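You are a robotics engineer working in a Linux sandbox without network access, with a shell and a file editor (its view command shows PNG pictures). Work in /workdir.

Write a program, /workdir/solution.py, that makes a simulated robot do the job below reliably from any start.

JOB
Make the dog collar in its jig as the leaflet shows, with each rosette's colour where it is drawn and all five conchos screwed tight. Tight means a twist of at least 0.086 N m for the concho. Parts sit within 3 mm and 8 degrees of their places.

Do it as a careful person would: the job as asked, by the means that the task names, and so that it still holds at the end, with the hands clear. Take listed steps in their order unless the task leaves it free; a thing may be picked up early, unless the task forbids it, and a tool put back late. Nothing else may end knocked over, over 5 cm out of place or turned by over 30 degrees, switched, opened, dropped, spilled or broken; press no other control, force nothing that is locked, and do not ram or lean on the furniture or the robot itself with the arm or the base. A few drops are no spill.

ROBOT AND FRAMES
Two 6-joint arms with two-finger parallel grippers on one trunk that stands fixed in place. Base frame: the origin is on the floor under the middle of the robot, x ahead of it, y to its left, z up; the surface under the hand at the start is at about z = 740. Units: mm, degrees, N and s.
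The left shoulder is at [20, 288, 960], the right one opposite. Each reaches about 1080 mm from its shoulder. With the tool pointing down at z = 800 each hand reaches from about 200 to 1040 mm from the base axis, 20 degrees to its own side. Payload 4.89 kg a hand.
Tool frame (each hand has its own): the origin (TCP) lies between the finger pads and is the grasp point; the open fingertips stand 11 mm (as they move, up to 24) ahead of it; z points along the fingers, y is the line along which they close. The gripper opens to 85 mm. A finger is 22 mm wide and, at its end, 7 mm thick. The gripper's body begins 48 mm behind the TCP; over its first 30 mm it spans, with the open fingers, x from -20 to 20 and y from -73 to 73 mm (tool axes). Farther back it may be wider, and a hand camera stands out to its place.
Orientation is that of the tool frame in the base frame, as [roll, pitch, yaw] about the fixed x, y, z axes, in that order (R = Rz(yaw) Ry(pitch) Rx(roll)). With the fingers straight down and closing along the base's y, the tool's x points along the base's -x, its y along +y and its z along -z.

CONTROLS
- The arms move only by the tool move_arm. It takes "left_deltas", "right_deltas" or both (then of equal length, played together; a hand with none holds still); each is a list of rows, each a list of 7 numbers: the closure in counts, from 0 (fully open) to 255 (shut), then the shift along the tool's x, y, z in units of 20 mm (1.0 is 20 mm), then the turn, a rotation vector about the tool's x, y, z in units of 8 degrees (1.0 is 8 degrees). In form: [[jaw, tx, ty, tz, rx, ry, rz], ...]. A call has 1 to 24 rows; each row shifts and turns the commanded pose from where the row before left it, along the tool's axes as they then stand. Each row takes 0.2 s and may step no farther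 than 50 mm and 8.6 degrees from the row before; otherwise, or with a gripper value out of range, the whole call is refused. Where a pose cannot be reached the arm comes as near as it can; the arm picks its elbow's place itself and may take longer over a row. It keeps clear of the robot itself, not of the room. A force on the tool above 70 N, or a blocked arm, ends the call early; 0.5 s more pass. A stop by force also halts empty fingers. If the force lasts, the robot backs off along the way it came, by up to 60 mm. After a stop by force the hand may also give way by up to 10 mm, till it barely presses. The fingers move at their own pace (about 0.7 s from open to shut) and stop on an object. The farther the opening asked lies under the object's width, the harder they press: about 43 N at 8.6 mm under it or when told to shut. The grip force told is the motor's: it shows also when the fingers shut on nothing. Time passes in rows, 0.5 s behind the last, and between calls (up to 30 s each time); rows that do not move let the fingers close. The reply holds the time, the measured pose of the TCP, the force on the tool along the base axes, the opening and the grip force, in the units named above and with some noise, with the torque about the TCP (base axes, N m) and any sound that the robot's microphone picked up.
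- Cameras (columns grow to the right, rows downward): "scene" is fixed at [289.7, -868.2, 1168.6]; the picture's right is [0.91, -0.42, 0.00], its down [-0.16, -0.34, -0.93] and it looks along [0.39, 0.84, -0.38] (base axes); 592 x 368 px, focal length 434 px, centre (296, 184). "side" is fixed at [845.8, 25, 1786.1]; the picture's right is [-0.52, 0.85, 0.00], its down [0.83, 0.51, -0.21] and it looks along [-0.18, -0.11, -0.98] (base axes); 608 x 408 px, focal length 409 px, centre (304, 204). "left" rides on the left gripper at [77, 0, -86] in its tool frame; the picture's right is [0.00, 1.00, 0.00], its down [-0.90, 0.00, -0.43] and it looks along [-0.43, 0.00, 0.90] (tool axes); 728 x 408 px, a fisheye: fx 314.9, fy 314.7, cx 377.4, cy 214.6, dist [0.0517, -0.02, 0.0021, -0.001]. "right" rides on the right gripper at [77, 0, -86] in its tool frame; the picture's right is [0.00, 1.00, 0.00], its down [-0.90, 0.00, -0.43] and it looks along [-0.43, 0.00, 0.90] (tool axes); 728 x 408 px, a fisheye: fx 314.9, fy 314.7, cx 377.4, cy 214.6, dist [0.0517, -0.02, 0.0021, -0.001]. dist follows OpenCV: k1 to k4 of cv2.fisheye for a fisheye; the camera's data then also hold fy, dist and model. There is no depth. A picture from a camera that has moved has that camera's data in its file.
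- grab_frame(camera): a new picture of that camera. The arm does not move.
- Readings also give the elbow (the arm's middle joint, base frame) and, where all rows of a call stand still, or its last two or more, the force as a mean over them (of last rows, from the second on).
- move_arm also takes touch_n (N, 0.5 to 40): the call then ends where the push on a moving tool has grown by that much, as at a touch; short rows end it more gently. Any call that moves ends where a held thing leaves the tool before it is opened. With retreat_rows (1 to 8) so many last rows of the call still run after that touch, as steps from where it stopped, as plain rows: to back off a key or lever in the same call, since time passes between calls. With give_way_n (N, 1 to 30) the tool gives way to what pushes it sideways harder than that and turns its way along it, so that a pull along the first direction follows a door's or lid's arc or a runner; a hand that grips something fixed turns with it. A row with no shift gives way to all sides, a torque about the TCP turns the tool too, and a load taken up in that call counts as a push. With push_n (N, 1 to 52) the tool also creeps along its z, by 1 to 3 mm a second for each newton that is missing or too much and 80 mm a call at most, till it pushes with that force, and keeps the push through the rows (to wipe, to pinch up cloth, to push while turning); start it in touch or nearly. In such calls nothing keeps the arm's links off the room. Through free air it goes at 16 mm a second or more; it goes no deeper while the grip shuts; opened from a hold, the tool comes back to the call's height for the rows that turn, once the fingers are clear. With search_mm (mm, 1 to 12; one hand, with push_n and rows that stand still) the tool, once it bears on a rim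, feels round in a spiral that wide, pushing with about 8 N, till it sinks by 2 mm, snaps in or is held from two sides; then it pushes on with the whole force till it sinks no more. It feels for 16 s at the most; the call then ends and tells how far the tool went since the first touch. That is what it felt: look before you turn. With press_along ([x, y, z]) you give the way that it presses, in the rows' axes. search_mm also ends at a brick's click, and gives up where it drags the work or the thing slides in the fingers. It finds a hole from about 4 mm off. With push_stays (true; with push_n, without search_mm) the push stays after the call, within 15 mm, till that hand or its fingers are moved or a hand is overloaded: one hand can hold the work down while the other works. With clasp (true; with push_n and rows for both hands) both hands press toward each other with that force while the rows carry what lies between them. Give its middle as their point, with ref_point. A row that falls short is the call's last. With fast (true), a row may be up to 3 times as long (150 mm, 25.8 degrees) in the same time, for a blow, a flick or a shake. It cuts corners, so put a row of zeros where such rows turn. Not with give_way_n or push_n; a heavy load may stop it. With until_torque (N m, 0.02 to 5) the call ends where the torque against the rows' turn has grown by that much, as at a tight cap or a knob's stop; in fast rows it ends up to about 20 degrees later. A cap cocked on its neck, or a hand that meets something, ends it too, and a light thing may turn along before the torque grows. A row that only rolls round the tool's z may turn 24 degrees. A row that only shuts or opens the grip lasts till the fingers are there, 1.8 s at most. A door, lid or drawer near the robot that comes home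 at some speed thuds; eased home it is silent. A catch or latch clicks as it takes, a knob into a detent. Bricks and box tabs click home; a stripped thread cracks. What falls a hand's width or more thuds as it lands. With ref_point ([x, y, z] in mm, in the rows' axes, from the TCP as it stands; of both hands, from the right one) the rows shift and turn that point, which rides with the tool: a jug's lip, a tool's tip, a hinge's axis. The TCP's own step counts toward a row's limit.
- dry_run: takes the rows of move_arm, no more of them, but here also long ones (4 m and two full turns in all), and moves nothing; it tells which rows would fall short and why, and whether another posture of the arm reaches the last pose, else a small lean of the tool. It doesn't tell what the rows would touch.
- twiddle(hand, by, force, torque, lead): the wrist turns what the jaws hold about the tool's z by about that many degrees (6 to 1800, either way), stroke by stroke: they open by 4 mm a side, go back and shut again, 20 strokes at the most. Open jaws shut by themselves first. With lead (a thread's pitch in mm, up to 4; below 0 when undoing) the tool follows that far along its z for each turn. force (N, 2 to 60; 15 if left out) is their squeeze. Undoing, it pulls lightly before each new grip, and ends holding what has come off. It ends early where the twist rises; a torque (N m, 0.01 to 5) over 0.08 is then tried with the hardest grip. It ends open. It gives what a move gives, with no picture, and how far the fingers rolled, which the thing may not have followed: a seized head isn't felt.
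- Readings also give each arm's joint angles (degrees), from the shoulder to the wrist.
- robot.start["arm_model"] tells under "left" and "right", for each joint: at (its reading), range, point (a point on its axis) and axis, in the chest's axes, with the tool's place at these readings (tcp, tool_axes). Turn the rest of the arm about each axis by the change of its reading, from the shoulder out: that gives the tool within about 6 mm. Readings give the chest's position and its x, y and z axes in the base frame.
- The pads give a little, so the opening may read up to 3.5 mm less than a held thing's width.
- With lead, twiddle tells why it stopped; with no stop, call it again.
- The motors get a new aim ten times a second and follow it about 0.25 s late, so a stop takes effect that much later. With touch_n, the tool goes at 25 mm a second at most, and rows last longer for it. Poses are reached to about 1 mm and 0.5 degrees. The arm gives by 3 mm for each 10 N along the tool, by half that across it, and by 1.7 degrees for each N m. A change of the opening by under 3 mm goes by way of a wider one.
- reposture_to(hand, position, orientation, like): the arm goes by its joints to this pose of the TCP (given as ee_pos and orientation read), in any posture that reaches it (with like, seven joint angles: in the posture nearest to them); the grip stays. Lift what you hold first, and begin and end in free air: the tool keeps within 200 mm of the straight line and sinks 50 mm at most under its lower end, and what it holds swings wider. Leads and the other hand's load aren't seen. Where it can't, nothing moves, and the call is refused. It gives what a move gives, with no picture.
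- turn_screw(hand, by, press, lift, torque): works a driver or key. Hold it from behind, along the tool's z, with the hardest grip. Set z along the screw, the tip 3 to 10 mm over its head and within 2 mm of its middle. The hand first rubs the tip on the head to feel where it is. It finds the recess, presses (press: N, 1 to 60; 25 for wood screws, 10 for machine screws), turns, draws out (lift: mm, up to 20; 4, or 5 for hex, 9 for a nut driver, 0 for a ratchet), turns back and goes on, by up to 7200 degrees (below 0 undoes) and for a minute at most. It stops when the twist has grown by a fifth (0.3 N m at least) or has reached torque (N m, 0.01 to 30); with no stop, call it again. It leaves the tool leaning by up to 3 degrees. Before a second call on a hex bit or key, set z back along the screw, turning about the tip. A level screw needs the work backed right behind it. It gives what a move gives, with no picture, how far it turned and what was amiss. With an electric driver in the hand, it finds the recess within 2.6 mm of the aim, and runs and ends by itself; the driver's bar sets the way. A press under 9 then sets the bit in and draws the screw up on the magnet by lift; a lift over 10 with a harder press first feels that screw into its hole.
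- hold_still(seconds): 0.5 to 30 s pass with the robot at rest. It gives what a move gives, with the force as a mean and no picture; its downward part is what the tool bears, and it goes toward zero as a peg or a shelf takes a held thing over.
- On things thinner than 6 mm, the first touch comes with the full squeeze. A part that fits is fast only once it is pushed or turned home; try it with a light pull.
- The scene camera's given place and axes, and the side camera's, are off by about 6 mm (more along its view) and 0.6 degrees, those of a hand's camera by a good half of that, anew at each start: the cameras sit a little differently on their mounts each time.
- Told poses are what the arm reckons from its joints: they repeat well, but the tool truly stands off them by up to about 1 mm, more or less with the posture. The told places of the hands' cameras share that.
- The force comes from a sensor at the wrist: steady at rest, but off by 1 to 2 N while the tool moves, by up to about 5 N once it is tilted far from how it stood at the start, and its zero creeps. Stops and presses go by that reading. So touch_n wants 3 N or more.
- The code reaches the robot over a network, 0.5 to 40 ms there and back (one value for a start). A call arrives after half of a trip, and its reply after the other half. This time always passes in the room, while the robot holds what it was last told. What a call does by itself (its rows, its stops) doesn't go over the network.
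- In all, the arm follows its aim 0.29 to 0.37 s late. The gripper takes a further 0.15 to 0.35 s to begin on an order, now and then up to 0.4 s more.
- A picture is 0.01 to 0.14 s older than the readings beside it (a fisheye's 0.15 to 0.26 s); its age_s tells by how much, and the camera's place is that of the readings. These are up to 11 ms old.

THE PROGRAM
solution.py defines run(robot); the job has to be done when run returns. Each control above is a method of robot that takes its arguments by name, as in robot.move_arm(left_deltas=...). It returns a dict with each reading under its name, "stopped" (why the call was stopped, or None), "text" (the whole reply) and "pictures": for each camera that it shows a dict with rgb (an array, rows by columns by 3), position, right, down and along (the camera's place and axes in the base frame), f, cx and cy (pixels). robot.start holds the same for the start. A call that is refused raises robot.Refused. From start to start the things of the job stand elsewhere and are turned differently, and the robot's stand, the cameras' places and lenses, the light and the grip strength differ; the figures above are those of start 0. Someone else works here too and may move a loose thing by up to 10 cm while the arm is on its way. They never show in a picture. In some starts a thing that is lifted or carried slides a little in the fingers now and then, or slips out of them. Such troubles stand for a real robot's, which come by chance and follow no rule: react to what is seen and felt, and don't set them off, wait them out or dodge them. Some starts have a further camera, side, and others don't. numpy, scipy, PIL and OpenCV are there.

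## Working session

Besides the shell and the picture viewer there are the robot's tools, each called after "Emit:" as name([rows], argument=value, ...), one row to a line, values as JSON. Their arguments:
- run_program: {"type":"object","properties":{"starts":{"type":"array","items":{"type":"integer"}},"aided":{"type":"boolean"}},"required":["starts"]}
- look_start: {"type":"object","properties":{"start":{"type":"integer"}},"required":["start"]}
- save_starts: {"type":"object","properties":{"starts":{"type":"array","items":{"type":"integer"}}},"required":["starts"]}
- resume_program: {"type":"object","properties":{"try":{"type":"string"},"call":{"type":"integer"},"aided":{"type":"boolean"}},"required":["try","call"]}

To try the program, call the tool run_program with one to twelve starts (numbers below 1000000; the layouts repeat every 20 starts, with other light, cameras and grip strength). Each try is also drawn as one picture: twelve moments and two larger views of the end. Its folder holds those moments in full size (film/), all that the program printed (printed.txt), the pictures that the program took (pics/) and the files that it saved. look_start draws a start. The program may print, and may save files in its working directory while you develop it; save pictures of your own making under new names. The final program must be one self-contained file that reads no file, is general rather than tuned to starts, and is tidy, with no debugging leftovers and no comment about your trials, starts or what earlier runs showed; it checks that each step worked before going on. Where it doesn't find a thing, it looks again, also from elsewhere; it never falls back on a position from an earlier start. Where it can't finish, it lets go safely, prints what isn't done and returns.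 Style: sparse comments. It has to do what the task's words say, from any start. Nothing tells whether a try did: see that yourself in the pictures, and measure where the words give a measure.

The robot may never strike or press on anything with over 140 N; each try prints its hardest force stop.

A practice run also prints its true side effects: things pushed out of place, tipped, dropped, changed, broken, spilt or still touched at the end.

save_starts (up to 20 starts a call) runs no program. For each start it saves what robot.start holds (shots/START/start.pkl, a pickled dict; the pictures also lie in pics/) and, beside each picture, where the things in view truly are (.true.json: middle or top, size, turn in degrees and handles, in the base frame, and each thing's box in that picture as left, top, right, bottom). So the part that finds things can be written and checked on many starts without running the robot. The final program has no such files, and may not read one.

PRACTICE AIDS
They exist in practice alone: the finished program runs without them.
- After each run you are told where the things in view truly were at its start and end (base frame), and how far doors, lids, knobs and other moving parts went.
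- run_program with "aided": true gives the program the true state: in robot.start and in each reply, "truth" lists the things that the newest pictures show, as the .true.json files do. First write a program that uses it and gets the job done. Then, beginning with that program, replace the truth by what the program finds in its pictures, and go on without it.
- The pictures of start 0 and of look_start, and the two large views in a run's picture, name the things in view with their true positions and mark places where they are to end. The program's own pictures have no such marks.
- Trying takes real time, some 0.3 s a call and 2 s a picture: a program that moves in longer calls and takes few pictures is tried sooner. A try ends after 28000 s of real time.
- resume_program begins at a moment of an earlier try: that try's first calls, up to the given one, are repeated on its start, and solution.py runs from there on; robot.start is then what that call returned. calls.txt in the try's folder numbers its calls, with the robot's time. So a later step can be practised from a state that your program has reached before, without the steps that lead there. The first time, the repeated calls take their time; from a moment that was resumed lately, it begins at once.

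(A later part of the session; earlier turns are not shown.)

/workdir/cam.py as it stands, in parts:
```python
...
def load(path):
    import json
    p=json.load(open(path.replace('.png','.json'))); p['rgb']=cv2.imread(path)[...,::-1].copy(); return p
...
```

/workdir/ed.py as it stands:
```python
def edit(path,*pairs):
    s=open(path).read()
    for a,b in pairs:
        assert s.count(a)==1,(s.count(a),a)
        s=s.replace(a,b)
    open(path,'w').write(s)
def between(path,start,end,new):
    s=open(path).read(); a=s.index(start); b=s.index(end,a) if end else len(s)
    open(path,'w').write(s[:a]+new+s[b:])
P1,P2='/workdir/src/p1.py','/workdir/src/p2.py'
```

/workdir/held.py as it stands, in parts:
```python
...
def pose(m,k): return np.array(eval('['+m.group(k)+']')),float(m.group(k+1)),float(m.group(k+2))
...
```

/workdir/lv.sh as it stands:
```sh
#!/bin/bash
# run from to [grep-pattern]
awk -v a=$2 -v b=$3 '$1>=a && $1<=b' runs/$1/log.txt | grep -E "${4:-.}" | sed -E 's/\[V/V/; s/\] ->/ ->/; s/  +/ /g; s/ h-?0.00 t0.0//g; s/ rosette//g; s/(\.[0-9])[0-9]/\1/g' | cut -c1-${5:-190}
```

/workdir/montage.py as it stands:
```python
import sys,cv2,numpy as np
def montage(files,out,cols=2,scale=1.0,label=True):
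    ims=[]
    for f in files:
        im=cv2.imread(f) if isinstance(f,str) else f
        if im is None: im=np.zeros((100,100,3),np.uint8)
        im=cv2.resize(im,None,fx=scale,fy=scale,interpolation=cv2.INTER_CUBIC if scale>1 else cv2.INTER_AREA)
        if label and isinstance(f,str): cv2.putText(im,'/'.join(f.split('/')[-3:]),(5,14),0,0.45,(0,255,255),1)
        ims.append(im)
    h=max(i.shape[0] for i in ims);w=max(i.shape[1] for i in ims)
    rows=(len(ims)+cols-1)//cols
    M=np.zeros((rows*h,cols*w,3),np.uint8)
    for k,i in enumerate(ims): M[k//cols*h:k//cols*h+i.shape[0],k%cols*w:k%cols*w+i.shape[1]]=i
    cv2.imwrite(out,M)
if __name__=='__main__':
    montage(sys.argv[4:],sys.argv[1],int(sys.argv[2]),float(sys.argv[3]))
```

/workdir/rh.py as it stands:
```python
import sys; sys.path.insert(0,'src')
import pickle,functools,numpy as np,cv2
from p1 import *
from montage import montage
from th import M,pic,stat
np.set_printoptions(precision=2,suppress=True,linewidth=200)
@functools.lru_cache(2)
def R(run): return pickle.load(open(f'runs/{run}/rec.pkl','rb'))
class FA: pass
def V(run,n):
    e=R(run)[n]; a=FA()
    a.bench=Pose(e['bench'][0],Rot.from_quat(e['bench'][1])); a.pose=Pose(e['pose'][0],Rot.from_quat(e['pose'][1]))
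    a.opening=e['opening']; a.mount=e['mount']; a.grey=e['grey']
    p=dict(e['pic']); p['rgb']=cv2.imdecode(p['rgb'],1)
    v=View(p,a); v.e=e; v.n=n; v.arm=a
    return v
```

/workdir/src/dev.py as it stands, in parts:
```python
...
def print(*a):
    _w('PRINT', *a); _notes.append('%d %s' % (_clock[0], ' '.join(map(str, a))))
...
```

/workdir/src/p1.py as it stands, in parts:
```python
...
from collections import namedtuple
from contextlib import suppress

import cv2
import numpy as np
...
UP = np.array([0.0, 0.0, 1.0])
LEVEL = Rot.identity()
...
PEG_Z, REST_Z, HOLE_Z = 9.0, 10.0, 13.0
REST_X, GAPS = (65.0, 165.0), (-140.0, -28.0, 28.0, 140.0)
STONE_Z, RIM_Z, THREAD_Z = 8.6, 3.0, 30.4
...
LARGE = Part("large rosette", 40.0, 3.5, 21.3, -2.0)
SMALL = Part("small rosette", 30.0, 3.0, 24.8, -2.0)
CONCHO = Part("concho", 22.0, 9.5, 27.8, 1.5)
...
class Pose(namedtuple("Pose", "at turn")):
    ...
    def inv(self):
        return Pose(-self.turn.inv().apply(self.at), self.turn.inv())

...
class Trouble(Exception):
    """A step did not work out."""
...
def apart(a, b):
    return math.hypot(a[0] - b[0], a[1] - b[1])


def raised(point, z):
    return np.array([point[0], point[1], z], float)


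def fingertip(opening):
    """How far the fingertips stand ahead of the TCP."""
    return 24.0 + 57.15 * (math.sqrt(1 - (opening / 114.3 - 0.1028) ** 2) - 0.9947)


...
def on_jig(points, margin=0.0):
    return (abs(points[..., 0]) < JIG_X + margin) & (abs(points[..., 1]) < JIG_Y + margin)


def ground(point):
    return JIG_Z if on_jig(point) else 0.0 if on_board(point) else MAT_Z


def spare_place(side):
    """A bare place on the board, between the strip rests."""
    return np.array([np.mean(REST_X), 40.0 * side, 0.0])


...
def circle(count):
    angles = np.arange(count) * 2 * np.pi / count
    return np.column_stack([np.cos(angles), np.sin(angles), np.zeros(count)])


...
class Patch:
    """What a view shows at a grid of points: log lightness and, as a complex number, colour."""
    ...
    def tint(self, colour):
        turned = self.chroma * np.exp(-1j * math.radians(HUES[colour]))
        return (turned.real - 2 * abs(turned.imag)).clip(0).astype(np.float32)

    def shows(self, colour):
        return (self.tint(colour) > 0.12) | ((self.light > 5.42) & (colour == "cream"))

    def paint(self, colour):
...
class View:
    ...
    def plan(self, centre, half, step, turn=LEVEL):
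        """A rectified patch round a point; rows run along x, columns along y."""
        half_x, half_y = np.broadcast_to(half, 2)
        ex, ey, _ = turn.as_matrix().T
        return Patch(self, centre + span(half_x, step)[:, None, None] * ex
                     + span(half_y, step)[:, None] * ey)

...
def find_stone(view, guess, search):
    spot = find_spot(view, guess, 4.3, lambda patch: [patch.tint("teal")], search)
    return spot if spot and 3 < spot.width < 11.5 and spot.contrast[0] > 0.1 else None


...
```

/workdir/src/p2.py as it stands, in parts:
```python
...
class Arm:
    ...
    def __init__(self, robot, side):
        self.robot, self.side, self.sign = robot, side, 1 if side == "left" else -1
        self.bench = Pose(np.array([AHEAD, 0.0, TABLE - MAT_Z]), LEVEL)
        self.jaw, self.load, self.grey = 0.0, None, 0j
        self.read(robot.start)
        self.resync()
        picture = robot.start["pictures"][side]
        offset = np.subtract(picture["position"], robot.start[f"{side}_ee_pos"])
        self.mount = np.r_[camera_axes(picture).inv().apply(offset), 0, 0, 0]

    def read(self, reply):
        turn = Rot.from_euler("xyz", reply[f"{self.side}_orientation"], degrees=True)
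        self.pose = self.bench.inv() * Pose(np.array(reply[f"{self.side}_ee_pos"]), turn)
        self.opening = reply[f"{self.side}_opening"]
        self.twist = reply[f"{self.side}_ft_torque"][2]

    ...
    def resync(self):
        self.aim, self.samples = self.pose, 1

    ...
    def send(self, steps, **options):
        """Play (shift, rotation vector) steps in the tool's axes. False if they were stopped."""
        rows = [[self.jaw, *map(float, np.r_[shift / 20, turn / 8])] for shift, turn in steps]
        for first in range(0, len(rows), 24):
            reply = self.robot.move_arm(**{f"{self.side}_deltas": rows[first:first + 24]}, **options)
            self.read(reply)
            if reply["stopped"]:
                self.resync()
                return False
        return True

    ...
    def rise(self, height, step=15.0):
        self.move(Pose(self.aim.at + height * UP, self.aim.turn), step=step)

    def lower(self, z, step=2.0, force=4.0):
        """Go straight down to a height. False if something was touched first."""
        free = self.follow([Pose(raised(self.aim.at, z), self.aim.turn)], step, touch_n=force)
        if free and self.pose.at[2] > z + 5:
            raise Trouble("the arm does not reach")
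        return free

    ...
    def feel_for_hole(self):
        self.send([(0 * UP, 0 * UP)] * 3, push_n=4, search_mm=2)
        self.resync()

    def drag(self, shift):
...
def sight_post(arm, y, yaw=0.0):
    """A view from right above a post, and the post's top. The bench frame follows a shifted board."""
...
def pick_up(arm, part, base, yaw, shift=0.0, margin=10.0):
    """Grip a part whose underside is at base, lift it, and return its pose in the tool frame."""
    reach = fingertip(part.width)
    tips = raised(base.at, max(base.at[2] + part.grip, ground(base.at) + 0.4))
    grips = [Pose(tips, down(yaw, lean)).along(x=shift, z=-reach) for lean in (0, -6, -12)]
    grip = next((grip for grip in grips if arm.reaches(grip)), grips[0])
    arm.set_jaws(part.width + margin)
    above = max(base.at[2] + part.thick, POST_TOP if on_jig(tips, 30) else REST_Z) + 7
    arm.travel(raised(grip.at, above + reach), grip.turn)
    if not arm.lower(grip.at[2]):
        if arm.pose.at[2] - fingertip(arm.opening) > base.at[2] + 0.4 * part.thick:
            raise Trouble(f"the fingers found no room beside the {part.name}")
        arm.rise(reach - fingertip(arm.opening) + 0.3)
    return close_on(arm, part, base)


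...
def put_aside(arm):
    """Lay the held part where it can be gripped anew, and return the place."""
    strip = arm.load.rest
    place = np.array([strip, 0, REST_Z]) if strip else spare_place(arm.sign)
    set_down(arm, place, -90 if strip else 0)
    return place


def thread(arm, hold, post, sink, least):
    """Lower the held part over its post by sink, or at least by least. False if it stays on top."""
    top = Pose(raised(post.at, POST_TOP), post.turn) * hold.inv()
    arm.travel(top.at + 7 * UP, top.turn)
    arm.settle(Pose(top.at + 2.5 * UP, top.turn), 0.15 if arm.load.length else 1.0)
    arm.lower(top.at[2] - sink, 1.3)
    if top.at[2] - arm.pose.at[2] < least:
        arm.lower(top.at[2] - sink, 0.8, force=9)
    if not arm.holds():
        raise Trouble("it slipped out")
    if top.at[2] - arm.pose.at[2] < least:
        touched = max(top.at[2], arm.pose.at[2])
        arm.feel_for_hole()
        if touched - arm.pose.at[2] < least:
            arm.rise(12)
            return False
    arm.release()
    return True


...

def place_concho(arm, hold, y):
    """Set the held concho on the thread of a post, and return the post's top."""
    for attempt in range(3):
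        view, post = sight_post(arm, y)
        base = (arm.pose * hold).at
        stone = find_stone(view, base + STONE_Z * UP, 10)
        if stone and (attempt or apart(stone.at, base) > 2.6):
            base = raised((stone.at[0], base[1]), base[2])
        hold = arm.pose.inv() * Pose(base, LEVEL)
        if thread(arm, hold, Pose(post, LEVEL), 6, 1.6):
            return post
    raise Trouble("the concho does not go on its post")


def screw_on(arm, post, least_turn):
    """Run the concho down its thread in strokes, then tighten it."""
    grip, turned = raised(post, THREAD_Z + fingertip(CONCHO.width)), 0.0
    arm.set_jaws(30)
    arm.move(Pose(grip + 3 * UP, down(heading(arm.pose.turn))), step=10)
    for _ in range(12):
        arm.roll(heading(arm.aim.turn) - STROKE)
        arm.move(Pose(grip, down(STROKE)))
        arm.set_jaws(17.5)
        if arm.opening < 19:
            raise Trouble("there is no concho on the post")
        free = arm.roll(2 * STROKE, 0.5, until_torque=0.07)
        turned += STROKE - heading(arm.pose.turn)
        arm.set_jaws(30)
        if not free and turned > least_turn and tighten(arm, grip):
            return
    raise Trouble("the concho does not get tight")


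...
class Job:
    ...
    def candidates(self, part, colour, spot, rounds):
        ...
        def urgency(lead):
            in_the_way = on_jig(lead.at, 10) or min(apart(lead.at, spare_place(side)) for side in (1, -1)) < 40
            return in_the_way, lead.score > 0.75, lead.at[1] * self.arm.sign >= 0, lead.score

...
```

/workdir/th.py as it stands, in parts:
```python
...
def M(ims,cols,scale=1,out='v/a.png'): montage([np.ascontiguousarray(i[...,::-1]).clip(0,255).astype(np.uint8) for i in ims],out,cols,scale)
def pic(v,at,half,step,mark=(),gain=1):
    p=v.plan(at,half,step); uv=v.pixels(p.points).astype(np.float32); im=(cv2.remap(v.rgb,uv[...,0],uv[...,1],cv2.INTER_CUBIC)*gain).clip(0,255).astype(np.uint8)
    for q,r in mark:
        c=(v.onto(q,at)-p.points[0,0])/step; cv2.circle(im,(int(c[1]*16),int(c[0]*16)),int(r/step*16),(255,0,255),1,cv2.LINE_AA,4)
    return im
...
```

```bash
cd /workdir && cat > an.py <<'E'
import re,glob,sys,numpy as np
from held import P,pose
rows=[]
for r in sorted(glob.glob(f'runs/{sys.argv[1]}_*')):
    L=open(r+'/log.txt').read().split('\n')
    for i,l in enumerate(L):
        m=re.search(r'locate_rosette \[\[V(\d+) V\d+\] (large|small) rosette (\w+) .*-> '+P,l)
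        if not m: continue
        p=pose(m,4); low=None; res='?'
        for k in L[i+1:i+9]:
            q=re.search(r'lower (True|False) ([-\d.]+) '+P,k)
            if q and low is None: low=(q.group(1),float(q.group(2)),pose(q,3))
            if 'PRINT' in k: res=k.split(':')[-1][-18:]; break
            if 'closed' in k: res='ok'+k.split()[-1]; break
        rows.append((r[-3:],m.group(1),m.group(2)[0],p,low,res,'left' if 'left' in ''.join(L[i:i+9]) else ''))
if __name__=='__main__':
  for s,n,k,p,low,res,side in rows:
    if p[0][2]<5 and p[2]<6 and low: print(s,n,k,p[0].round(0).astype(int).tolist(),low[0][0],'%.1f'%(low[2][0][2]-low[1]),res[:6] if 'ok' in res else 'MISS',end=' | ')
E
python3 an.py 019 | sed 's/, /,/g' | cut -c1-3800
```

```text
106 64 l [95,149,3] T 0.0 ok38.4 | 106 85 l [127,40,2] T -0.5 ok38.4 | 106 108 l [109,61,2] T 0.1 ok40.1 | 106 110 l [124,40,2] T -0.5 ok38.4 | 106 157 s [115,-41,2] T 0.4 MISS | 106 168 s [115,-40,2] T 0.0 MISS | 106 179 s [114,-37,3] T 0.2 MISS | 106 190 s [115,-39,2] T -0.8 MISS | 106 201 s [117,-39,2] T 0.7 MISS | 106 212 s [118,-39,2] T -0.1 MISS | 106 223 s [119,-38,2] T -0.8 MISS | 106 227 s [57,195,2] T -0.4 ok28.8 | 106 239 s [115,-35,3] T -0.3 MISS | 106 250 s [116,-31,2] T 0.0 ok30.0 | 106 262 s [59,40,2] T -0.8 ok28.8 | 106 274 s [80,62,2] T -0.5 ok28.3 | 106 276 s [125,40,2] T 0.3 MISS | 106 287 s [126,39,1] T 0.2 MISS | 106 298 s [125,38,3] T -0.3 ok30.0 | 106 313 s [108,40,3] T 0.5 MISS | 107 51 l [109,-40,2] T -1.0 ok38.4 | 107 66 l [54,-112,2] T 0.1 ok38.4 | 107 112 l [120,40,2] T -0.3 ok38.4 | 107 159 s [110,-306,2] T 0.0 MISS | 107 170 s [73,5,2] T 0.4 MISS | 107 181 s [114,-305,2] T 0.3 MISS | 107 192 s [73,7,3] T 0.8 MISS | 107 203 s [115,-305,2] T 0.6 ok30.0 | 107 207 s [75,5,2] T -0.4 ok28.9 | 107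 218 s [82,54,3] T 0.2 MISS | 107 229 s [80,54,3] T 0.1 MISS | 107 240 s [84,54,2] T 0.9 MISS | 107 251 s [86,54,3] T 0.6 MISS | 107 262 s [86,54,2] T -0.4 ok28.9 | 107 266 s [76,-120,1] T 0.1 ok30.0 | 117 64 l [65,-126,2] T 0.1 ok40.0 | 117 83 l [113,40,3] T -0.5 ok38.4 | 117 108 s [-9,-244,2] T 0.3 MISS | 117 119 s [-11,-243,2] T -0.7 ok30.0 | 117 121 s [124,-40,2] T 0.5 MISS | 117 132 s [125,-39,1] T 0.3 MISS | 117 143 s [124,-38,1] T 0.5 MISS | 117 154 s [124,-36,2] T 0.3 MISS | 117 165 s [123,-37,1] T 0.3 MISS | 117 176 s [125,-37,1] T 0.1 MISS | 117 207 s [119,-41,5] T -0.4 ok30.0 | 117 229 s [115,-40,5] T -0.7 ok30.0 | 117 231 s [115,-40,5] T -0.3 ok30.0 | 117 247 s [115,-40,5] T 0.4 ok30.0 | 117 249 s [115,-40,5] T 1.0 ok30.0 | 117 251 s [115,-40,4] T 0.6 ok30.0 | 117 264 s [114,-40,5] T -1.0 ok30.0 | 117 266 s [114,-40,5] T -0.1 ok30.0 | 117 277 s [115,-40,5] T -0.2 ok28.0 | 117 281 s [111,-40,5] T 0.6 ok27.6 | 117 316 s [120,-40,5] T -1.0 ok28.4 | 117 332 s [105,-40,4] T -0.5 ok30.0 | 117 336 s [106,-40,4] T -0.2 ok28.8 | 117 347 s [119,-40,5] T 0.6 ok28.8 | 117 349 s [124,-40,5] T -0.9 ok28.8 | 117 351 s [115,-41,5] T 0.0 ok30.0 | 117 382 s [111,-40,5] T 0.2 ok28.8 | 117 386 s [116,-40,5] T 0.8 ok27.6 | 117 402 s [109,-40,5] T -0.3 ok28.4 | 117 404 s [124,-40,4] T 0.0 ok30.0 | 117 406 s [124,-40,5] T 0.9 ok30.0 | 117 417 s [125,-40,4] T 0.2 ok27.6 | 117 419 s [126,-40,5] T 0.4 ok28.8 | 117 437 s [115,-40,5] T 1.2 ok28.4 | 117 439 s [116,-40,5] T 0.6 ok28.0 | 117 441 s [125,-40,5] T 0.5 ok28.4 | 117 452 s [116,-40,5] T 0.2 ok27.6 | 117 472 s [115,-40,5] T 0.0 ok28.8 | 117 474 s [115,-40,5] T -0.6 ok30.0 | 120 45 l [66,-53,2] T 0.0 ok39.9 | 120 61 l [50,-48,3] T -0.2 ok39.9 | 120 83 l [74,33,2] T 0.4 ok38.4 | 120 125 s [55,-26,2] T -0.1 ok28.9 | 120 129 s [61,111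,2] T 0.5 MISS | 120 140 s [62,112,2] T 0.5 MISS | 120 151 s [67,117,1] T 0.0 MISS | 120 162 s [66,118,2] T -0.3 MISS | 120 173 s [68,118,2] T 0.5 MISS | 120 184 s [69,118,2] T 0.1 MISS | 120 195 s [69,119,1] T 0.1 MISS | 120 206 s [69,119,1] T -0.1 MISS | 120 243 s [47,24,1] T -0.1 MISS | 120 254 s [47,20,1] F 14.2 MISS | 120 265 s [47,20,2] F 14.1 MISS | 120 276 s [47,20,1] F 8.1 MISS | 120 287 s [46,20,2] F 12.3 MISS | 121 65 l [116,-41,2] T 0.2 ok38.4 | 121 90 l [97,180,3] T -0.4 ok38.4 | 121 117 s [103,-222,2] T 0.4 MISS | 121 128 s [102,-217,2] T 0.0 MISS | 121 139 s [104,-214,2] T -0.7 ok30.0 | 121 154 s [61,52,2] T -0.6 ok30.0 | 123 59 l [72,-34,2] T 0.8 MISS | 123 70 l [72,-30,2] T 0.8 MISS | 123 81 l [73,-29,2] T -0.1 ok40.0 | 123 95 l [121,40,3] T 0.0 ok40.0 | 123 151 s [114,-40,3] T 0.1 MISS | 123 162 s [115,-43,3] T 0.2 MISS | 123 173 s [114,-37,3] T 0.5 MISS | 123 184 s [112,-29,3] T -0.1 MISS | 123 195 s [114,-27,3] T -0.7 ok29.9 | 12
```

```bash
cd /workdir && grep -n "70 N\|force on the tool\|blocked" runs/019_start120/log.txt | cut -c1-200 | head -3; t=$(grep "70 N\|force on the tool\|blocked" runs/019_start120/log.txt | head -1 | awk '{print int($1)}'); ./lv.sh 019_start120 $((t-22)) $((t+3)) . 200 | head -12; echo; ./lv.sh 019_start132 655 690 . 170 | head -20; echo; grep -E "TRUTH.*face" runs/019_start121/log.txt | cut -c1-90 | sed -n 3,12p
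```

```text
327:1114.4     TEXT 832 ['stops so far: 1, the hardest at 70 N', 'stopped in row 1 (left hand): the force on the tool passed its limit at 70 N (the readings are from after the stop); the commanded pos
329:1116.0     TEXT 833 ['stops so far: 1, the hardest at 70 N']
330:1117.4     TEXT 834 ['stops so far: 1, the hardest at 70 N']
1105.6 locate_rosette [V162 V163] small red [ 59.8 123.1 10. ] -> P([66.2, 117.8, 1.5] h0.6 t2.7)
1105.6 TEXT 828 ['every row is in reach']
1113.1 lower True 24.0 P([65.5, 117.2, 23.7] h-74.3 t0.1) 39.9
1114.4 TEXT 832 ['stops so far: 1, the hardest at 70 N', 'stopped in row 1 (left hand): the force on the tool passed its limit at 70 N (the readings are from after the stop); the commanded pose is now
1114.4 PRINT small 4 (red): the small is not in the fingers
1116.0 TEXT 833 ['stops so far: 1, the hardest at 70 N']

 658.7 locate_rosette [V99 V100] large cream [ 40.6 258.9 10. ] -> P([39.6, 260.0, 11.1] h0.2 t1.2)
 658.7 TEXT 495 ['every row is in reach']
 663.2 lower True 29.5 P([39.8, 260.3, 28.7] h-15.0 t0.1) 50.3
 665.4 closed 38.5
 665.4 pick_up [left large P([39.6, 260.0, 9.0] h0.2 t0.0) -14.7 0.0 -> P([0.1, -0.0, 19.8] h-15.2 t0.1)
 665.4 pick_rosette [left V99 large P([39.6, 260.0, 11.1] h0.2 t1.2) 0 -> P([0.1, -0.0, 19.8] h-15.2 t0.1)
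 668.4 TRUTH large[75,92,51] y-90 t1
 668.4 find_post V101 [ 0. 112. 33.2] 4.5 -> [ 0.7 111.5 33.2]
 668.4 fit_rosette [V101] large cream P([74.5, 91.9, 50.8] h0.2 t0.0) 3.0 -> P([75.0, 91.8, 50.7] h0.3 t1.5)
 674.0 settle [-0.1 0.2 -0.6] -0.2
 675.6 lower False 44.3 P([0.4, 111.6, 52.0] h-15.2 t0.2) 38.5
 678.2 lower True 44.3 P([0.2, 111.5, 44.3] h-15.2 t0.2) 38.5
 679.4 thread [left P([-0.1, 0.0, 19.8] h-15.0 t0.1) P([0.7, 111.5, 33.2]) 8.7 2.5 -> True
 684.3 TRUTH large[0,111,23] y-89 t0
 684.3 find_post V102 [ 0. 112. 33.2] 5 -> [ 0.7 111.4 33.2]
 684.3_seated [left large cream 112.0 -> False
 684.3 PRINT large 5 (cream): the large is not on its post
 686.3 > add_rosette [. large cream 112.0 1]

 178.8 TRUTH face [0,0,18] y-90 t0
1354.5 TRUTH face [71,-1,26] y-86 t2 inlay[71,-1,29] y-86 t2 large[63,111,29] y-89 t2 larg
1357.3 TRUTH face [70,-2,47] y-86 t2 inlay[70,-1,50] y-86 t2 large[63,111,50] y-89 t2 larg
1360.1 TRUTH face [70,-1,37] y-86 t2 inlay[70,-1,40] y-86 t2 large[63,111,40] y-89 t2 larg
1363.0 TRUTH face [70,-1,32] y-86 t2 inlay[70,-1,35] y-86 t2 large[63,111,35] y-89 t2 larg
1373.4 TRUTH face [108,72,16] y-86 t0 inlay[108,72,18] y-86 t0 large[101,184,21] y-89 t0 l
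1505.7 TRUTH face [52,12,12] y-88 t26 inlay[50,12,15] y-88 t26 large[45,125,18] y-70 t26 l
4529.1 TRUTH face [51,12,12] y-88 t23 inlay[49,12,14] y-88 t23 large[45,125,17] y-69 t23 l
```

```bash
cd /workdir && ./lv.sh 019_start121 1262 1356 "FAULT|TRUTH|fit_con|lower|closed|PRINT|pick_up|right_con" 200 | head -14; python3 - <<'E'
from rh import *
v=V('019_start132',102); at=np.array([0.7,111.4,24.8])
ims=[pic(v,at,30,0.2,[(at,8),(at,14.4)])]
p=v.plan(at,30,0.2); ims.append(np.dstack([p.shows('cream')*255]*3)); 
q=v.plan(at+[8,0,0],2,0.5); print(q.chroma.mean(),q.light.mean(),v.grey)
q=v.plan(at+[-8,0,0],2,0.5); print(q.chroma.mean(),q.light.mean())
v=V('019_start120',162); at=np.array([66.2,117.8,1.5]); ims.append(pic(v,at,45,0.3))
import re
n=[int(m) for m in re.findall(r'fit_concho \[\[V(\d+)',open('runs/019_start121/log.txt').read())]
ts=[(k,R('019_start121')[k]['t']) for k in n]; k=[k for k,t in ts if t<1350][-1]; print(k)
v=V('019_start121',k); ims.append(pic(v,raised(v.eye,22),45,0.3))
M(ims,4)
E
```

```text
1279.1 fit_concho [V180 V181 V182] [ -7.6 213.3 8.6] -> None
1297.7 fit_concho [V183 V184 V185] [-25.1 -80.1 24.6] -> None
1310.0 fit_concho [V186 V187 V188] [ -27.2 -168.7 24.6] -> None
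1322.3 fit_concho [V189 V190 V191] [ -55.4 -130.5 8.6] -> P([-57.4, -131.1, 5.5])
1330.1 lower True 25.6 P([-57.2, -131.1, 26.0] h-0.1 t0.1) 31.6
1332.4 closed 20.4
1332.4 pick_up [right concho P([-57.4, -131.1, 0.0]) 0 0 -> P([0.3, -0.0, 26.0] h-0.1 t0.1)
1335.5 TRUTH conch[77,-112,47] y-67 t2
1345.0 lower False 53.2 P([0.4, -111.8, 58.2] h-0.0 t0.2) 20.4
1346.9 lower False 53.2 P([-0.1, -111.8, 57.8] h0.1 t0.2) 20.4
1354.5 TRUTH face [71,-1,26] y-86 t2 inlay[71,-1,29] y-86 t2 large[63,111,29] y-89 t2 large[74,-56,33] y-119 t2 large[78,-113,34] y-87 t2 large[66,55,30] y-84 t2 large[70,-1,32] y-97 t2 small[78,-112,
(0.05976758-0.14675643j) 5.407999 (0.007489442825317383+0.06365633010864258j)
(0.13068658-0.24501963j) 5.314289
189
```

View /workdir/v/a.png

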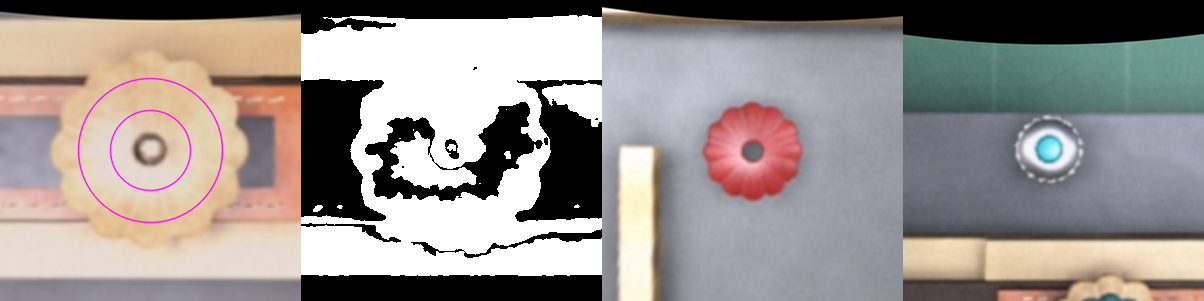

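```bash
cd /workdir && ./lv.sh 019_start121 1335 1353 . 420 | cut -c1-420; grep -h -B1 "SEARCH" runs/01[479]*/log.txt | grep TEXT | grep -v "1350\." | sed -E 's/^ *[0-9.]+ +TEXT [0-9]+ //' | cut -c1-260 | head -8; python3 - <<'E'
import re,glob,numpy as np
from held import P,pose
D=[]
for r in sorted(glob.glob('runs/01[479]_*')):
    L=open(r+'/log.txt').read().split('\n')
    for i,l in enumerate(L):
        m=re.search(r'thread \[\w+ '+P+' '+P+r' 6 1.60\] -> (\w+)',l)
        if m:
            j=i
            while 'settle' not in L[j]: j-=1
            lows=[(float(q.group(2))+6-pose(q,3)[0][2]) for k in L[j:i] if (q:=re.search(r'lower (True|False) ([-\d.]+) '+P,k))]
            se=[pose(q,1)[0][2] for k in L[j:i] if (q:=re.search(r'SEARCH '+P,k))]
            D.append(lows[0])
            if len(lows)>1: print(r[5:],np.round(lows,1),se and round(33.2+pose(m,1)[0][2]-se[0],1),m.group(7),end=' | ')
print(); print(np.histogram(D,np.arange(-2,7,0.5)))
E
```

```text
1335.5 TRUTH conch[77,-112,47] y-67 t2
1335.5 find_post V192 [ 0. -112. 33.2] 4.5 -> [ -0.1 -111.8 33.2]
1343.4 settle [ 0. -0.2 0.2] 0.1
1345.0 lower False 53.2 P([0.4, -111.8, 58.2] h-0.0 t0.2) 20.4
1346.9 lower False 53.2 P([-0.1, -111.8, 57.8] h0.1 t0.2) 20.4
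1351.0 TEXT 984 ['the right tool went since the first touch: [-1.7, -1.2, 0.3]', 'stopped in row 3 (right hand): it sank and bears again, or is held from two sides; the commanded pose is now the measured one']
1351.0 SEARCH P([-1.2, -112.9, 58.0] h-0.5 t0.4)
1351.9 thread [right P([0.3, 0.0, 26.0] h-0.1 t0.1) P([-0.1, -111.8, 33.2]) 6 1.6 -> False
['the right tool went since the first touch: [-1.2, -1.6, 0.0]', 'stopped in row 3 (right hand): it sank and bears again, or is held from two sides; the commanded pose is now the measured one']
['the left tool went since the first touch: [-1.7, 0.4, 0.4]', 'stopped in row 3 (left hand): it sank and bears again, or is held from two sides; the commanded pose is now the measured one']
['the left tool went since the first touch: [-1.0, 0.0, -14.3]', 'stopped in row 3 (left hand): it sank and bears again, or is held from two sides; the commanded pose is now the measured one']
['the left tool went since the first touch: [-0.8, -0.2, -10.4]', 'stopped in row 3 (left hand): it sank and bears again, or is held from two sides; the commanded pose is now the measured one']
['the left tool went since the first touch: [1.7, -1.7, -8.8]', 'stopped in row 3 (left hand): it sank and bears again, or is held from two sides; the commanded pose is now the measured one']
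['the left tool went since the first touch: [-0.6, -0.4, -3.7]', 'stopped in row 3 (left hand): it sank and bears again, or is held from two sides; the commanded pose is now the measured one']
['the left tool went since the first touch: [-1.0, -0.9, -0.4]', 'stopped in row 3 (left hand): it sank and bears again, or is held from two sides; the commanded pose is now the measured one']
['the left tool went since the first touch: [-1.3, 1.7, 0.1]', 'stopped in row 3 (left hand): it sank and bears again, or is held from two sides; the commanded pose is now the measured one']
017_start102 [0.4 3.1] [] True | 017_start114 [0.5 2.7] [] True | 017_start117 [1.3 3.2] [] True | 019_start120 [0.4 3. ] [] True | 019_start121 [1.  1.4] 1.2 False | 019_start128 [0.7 1.4] 3.9 True | 019_start132 [0.3 3. ] [] True | 019_start132 [1.3 2.9] [] True | 019_start135 [-2.2 -1.6] 2.6 True | 
(array([ 0,  0,  0,  0,  4,  3,  4,  3,  2, 42, 82,  0,  0,  0,  1,  0,  0]), array([-2. , -1.5, -1. , -0.5,  0. ,  0.5,  1. ,  1.5,  2. ,  2.5,  3. ,  3.5,  4. ,  4.5,  5. ,  5.5,  6. ,  6.5]))
```

```bash
cd /workdir && echo drops $(cat runs/019_*/log.txt | grep -c "FAULT drop [ls]") real $(cat runs/019_*/log.txt | grep -c " SLIP"); grep -H " SLIP" runs/019_*/log.txt | grep -v "faulty\b.*faulty" | awk '{print}' | sed -E 's/runs.019_start//; s/log.txt: *//' | grep -v "XX" | cut -c1-150 | grep -vE "'faulty'\]" | head -20; for r in runs/019_*; do grep -ohE "(large|small)\[[^]]*\] y-?[0-9]+ t([4-9][0-9]|1[0-9][0-9])" $r/log.txt | head -3 | sed "s/^/${r: -3} /" ; done | tr '\n' ';'; python3 - <<'E'
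import re,glob
from rh import *
import p1
def shows(self,colour):
    return self.tint(colour)+0.55*(self.light-5.2).clip(0)*(colour=='cream')>0.12
def cover(v,part,col,post):
    rings = circle(24)[:, None] * np.array([0.2, 0.28, 0.36])[:, None] * part.width
    p=Patch(v, raised(post,part.seat+part.thick)+rings); return p.shows(col).mean(),shows(p,col).mean()
A={};B={}
for r in sorted(glob.glob('runs/01[79]_*')):
    run=r[5:]; L=open(r+'/log.txt').read().split('\n'); cur=None
    for l in L:
        m=re.search(r'> add_rosette \[\. (large|small) rosette (\w+) ([-\d.]+) (\d)',l)
        if m: cur=(LARGE if m.group(1)=='large' else SMALL,m.group(2)); first=m.group(4)=='0'
        if 'add_concho' in l: cur=None
        m=re.search(r'find_post \[V(\d+) \[.*\] (4.50|5)\] -> \[([^\]]*)\]',l)
        if m and cur:
            c=cover(V(run,int(m.group(1))),*cur,np.array(m.group(3).split(),float))
            if m.group(2)=='4.50': A.setdefault((cur[0].name[0],cur[1]),[]).append(c)
            elif first: B.setdefault((cur[0].name[0],cur[1]),[]).append(c)
print()
for k in A: print(k,'empty max',np.max(A[k],0),'seated low',np.sort(B[k],0)[:3].T.ravel(),len(B[k]))
E
```

```text
drops 72 real 46
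106/728.1 SLIP 15 [115.1  41.6  71.7] 29.5 ['put_aside', 'set_down', 'travel', 'move', 'follow', 'faulty', 'send']
106/1488.1 SLIP 2 [117.4 -38.5  35.8] 18.7 ['pick_up', 'close_on', 'rise', 'move', 'follow', 'faulty', 'send']
106/1555.3 SLIP 2 [118.3 -38.2  37.6] 16.8 ['pick_up', 'close_on', 'rise', 'move', 'follow', 'faulty', 'send']
106/1720.8 SLIP 5 [63.2 72.6 74.3] 18.7 ['place_rosette', 'thread', 'travel', 'move', 'follow', 'faulty', 'send']
106/1783.8 SLIP 5 [-4.8 54.5 64.2] 18.7 ['place_rosette', 'thread', 'travel', 'move', 'follow', 'faulty', 'send']
106/2007.1 SLIP 7 [75.1 91.2 74.3] 18.7 ['place_rosette', 'sight_post', 'look_down_on', 'travel', 'move', 'follow', 'faulty', 'send']
106/2956.8 SLIP 10 [ 0.2 55.  56.6] 17.5 ['work', 'add_concho', 'screw_on', 'roll', 'faulty', 'send']
106/3094.0 SLIP 13 [  95.3 -176.1   44.3] 11.3 ['add_concho', 'fetch_concho', 'right_concho', 'move', 'follow', 'faulty', 'send']
106/3430.7 SLIP 10 [ 0.1 -0.6 56.7] 17.5 ['work', 'add_concho', 'screw_on', 'roll', 'faulty', 'send']
106/3480.4 SLIP 1 [ 0.  -0.3 58.1] 18.0 ['every', 'work', 'add_concho', 'screw_on', 'set_jaws', 'faulty', 'send']
106/3540.9 SLIP 1 [ 0.1 -0.2 55.9] 29.3 ['every', 'work', 'add_concho', 'screw_on', 'set_jaws', 'faulty', 'send']
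107/1345.7 SLIP 5 [75.1 43.  75.1] 18.6 ['place_rosette', 'sight_post', 'look_down_on', 'travel', 'move', 'follow', 'faulty', 'send']
117/917.6 SLIP 1 [125.5 -39.2  27. ] 18.8 ['pick_rosette', 'pick_up', 'close_on', 'set_jaws', 'faulty', 'send']
117/4167.8 SLIP 1 [ 0.5 55.4 54.1] 22.0 ['every', 'work', 'add_concho', 'screw_on', 'set_jaws', 'faulty', 'send']
117/4201.6 SLIP 1 [ 0.8 54.8 57.9] 17.2 ['every', 'work', 'add_concho', 'screw_on', 'set_jaws', 'faulty', 'send']
117/4230.2 SLIP 1 [ 0.9 54.1 58. ] 18.4 ['every', 'work', 'add_concho', 'screw_on', 'set_jaws', 'faulty', 'send']
117/4244.9 SLIP 1 [ 0.6 55.5 58. ] 17.2 ['every', 'work', 'add_concho', 'screw_on', 'set_jaws', 'faulty', 'send']
117/4288.1 SLIP 10 [ 1.  54.6 56.8] 31.6 ['work', 'add_concho', 'screw_on', 'roll', 'faulty', 'send']
120/981.0 SLIP 1 [ 63.1 112.5  27.6] 18.6 ['pick_rosette', 'pick_up', 'close_on', 'set_jaws', 'faulty', 'send']
120/1383.6 SLIP 1 [ 70.8 120.7  27.4] 18.6 ['pick_rosette', 'pick_up', 'close_on', 'set_jaws', 'faulty', 'send']
106 small[87,57,14] y-95 t90;120 small[55,-26,1] y-72 t180;120 small[74,19,47] y-60 t180;120 small[0,0,26] y-58 t180;123 small[36,-49,10] y-107 t43;123 small[68,103,6] y173 t158;123 small[119,39,1] y-114 t180;135 small[75,-115,1] y97 t180;135 small[78,-114,1] y92 t180;135 small[44,-14,1] y92 t180;
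('l', 'cream') empty max [0.58 0.64] seated low [0.6  0.61 0.88 0.99 1.   1.  ] 51
('l', 'teal') empty max [0. 0.] seated low [1. 1. 1. 1. 1. 1.] 33
('s', 'teal') empty max [0. 0.] seated low [1. 1. 1. 1. 1. 1.] 32
('s', 'red') empty max [0. 0.] seated low [0.93 0.94 0.96 0.93 0.94 0.96] 39
```

```bash
cd /workdir && python3 - <<'E'
from ed import *
edit(P1,
('''        return (self.tint(colour) > 0.12) | ((self.light > 5.42) & (colour == "cream"))
''','''        sheen = 0.55 * (self.light - 5.2).clip(0) if colour == "cream" else 0
        return self.tint(colour) + sheen > 0.12
'''),
('''def spare_place(side):
    """A bare place on the board, between the strip rests."""
    return np.array([np.mean(REST_X), 40.0 * side, 0.0])
''','''def between_rests(point):
    return REST_X[0] < point[0] < REST_X[1] and abs(point[1]) < REST_Y
'''),
('REST_X, GAPS = (65.0, 165.0), (-140.0, -28.0, 28.0, 140.0)','REST_X, REST_Y, GAPS = (65.0, 165.0), 78.0, (-140.0, -28.0, 28.0, 140.0)'),
('from contextlib import suppress\n','from contextlib import suppress\nfrom itertools import cycle\n'))
edit(P2,
('''        self.jaw, self.load, self.grey = 0.0, None, 0j
''','''        self.jaw, self.load, self.grey, self.stopped = 0.0, None, 0j, None
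        self.spare_places = cycle([np.array([x, 35.0 * self.sign, 0]) for x in (REST_X[0] + 25, REST_X[1] - 25)])
'''),
('''            if reply["stopped"]:
''','''            self.stopped = reply["stopped"]
            if self.stopped:
'''),
('''        self.send([(0 * UP, 0 * UP)] * 3, push_n=4, search_mm=2)
        self.resync()
''','''        """Search round in a spiral under light pressure. True if the held part caught."""
        self.send([(0 * UP, 0 * UP)] * 3, push_n=4, search_mm=2)
        self.resync()
        return "two sides" in str(self.stopped)
'''),
('''else spare_place(arm.sign)''','else next(arm.spare_places)'),
('''            in_the_way = on_jig(lead.at, 10) or min(apart(lead.at, spare_place(side)) for side in (1, -1)) < 40
''','''            in_the_way = on_jig(lead.at, 10) or between_rests(lead.at)
'''),
('''    tips = raised(base.at, max(base.at[2] + part.grip, ground(base.at) + 0.4))
''','''    tips = raised(base.at, max(base.at[2] + part.grip, ground(base.at) - 2.5))
'''),
('''    if not arm.lower(grip.at[2]):
        if arm.pose.at[2] - fingertip(arm.opening) > base.at[2] + 0.4 * part.thick:
            raise Trouble(f"the fingers found no room beside the {part.name}")
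        arm.rise(reach - fingertip(arm.opening) + 0.3)
''','''    arm.lower(grip.at[2])
    if arm.pose.at[2] - fingertip(arm.opening) > base.at[2] + max(0.5 * part.thick, 2.5):
        raise Trouble(f"the fingers found no room beside the {part.name}")
'''),
('''        touched = max(top.at[2], arm.pose.at[2])
        arm.feel_for_hole()
        if touched - arm.pose.at[2] < least:
            arm.rise(12)
            return False
''','''        touched = max(top.at[2], arm.pose.at[2])
        caught = arm.feel_for_hole() or touched - arm.pose.at[2] > least
        # A concho may have taken the thread unfelt, and would lift the collar.
        if not caught and arm.load.name != CONCHO.name:
            arm.rise(12)
            return False
'''))
between(P2,'def place_concho(','def screw_on(','''def place_concho(arm, hold, y):
    """Set the held concho on the thread of a post, and return the post's top."""
    view, post = sight_post(arm, y)
    base = (arm.pose * hold).at
    stone = find_stone(view, base + STONE_Z * UP, 10)
    if stone and apart(stone.at, base) > 2.6:
        raise Trouble("the concho has shifted in the fingers")
    thread(arm, arm.pose.inv() * Pose(base, LEVEL), Pose(post, LEVEL), 6, 1.6)
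    return post


''')
E
for s in "124 1078 1090" "106 2440 2460" "132 2098 2118" "139 2076 2096" "135 1630 1652"; do set -- $s; echo "== $1"; ./lv.sh 019_start$1 $2 $3 "TRUTH|fit_con|fit_ros|lower|closed|PRINT|pick_up|SEARCH" 150 | sed -E 's/(TRUTH.{100}).*/\1/' | head -7; done
```

```text
== 124
1081.7 lower True 30.6 P([-31.6, -329.7, 30.7] h-15.0 t0.1) 40.0
1084.2 closed 28.0
1084.2 pick_up [right small P([-30.9, -329.8, 9.0] h0.1 t0.0) -14.9 0.0 -> P([-0.7, 0.0, 21.8] h-15.1 t0.1)
1088.5 TRUTH small[78,91,52] y-83 t5
1088.5 fit_rosette [V149] small teal P([75.4, 92.1, 48.6] h0.1 t0.0) 3.0 -> P([79.8, 90.6, 48.6] h6.6 t3.3)
1088.5 PRINT small 5 (teal): the small has shifted in the fingers
== 106
2450.3 fit_concho [V358 V359 V360] [ 37.9 109.6 8.6] -> P([24.5, 108.5, 26.5] h-15.0 t40.0)
2456.6 lower True 44.3 P([30.0, 106.6, 44.0] h-14.9 t0.0) 31.9
2459.0 PRINT concho 2: the concho is not in the fingers
== 132
2110.4 fit_concho [V342 V343 V344] [ 86.9 -236.1 8.6] -> P([86.9, -235.7, 6.0])
2115.5 lower True 25.6 P([87.1, -235.4, 25.7] h-0.1 t0.1) 31.8
2117.9 PRINT concho 2: the concho is not in the fingers
== 139
2085.7 fit_concho [V251 V252 V253] [-111.8 -42.3 -3.4] -> P([-110.6, -42.3, -6.5])
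2092.5 lower True 13.6 P([-109.8, -43.1, 13.0] h0.1 t0.1) 32.1
2095.1 PRINT concho 5: the concho is not in the fingers
== 135
1644.3 SEARCH P([10.6, -59.1, 56.6] h1.3 t0.4)
1651.0 PRINT concho 2: there is no concho on the post
```

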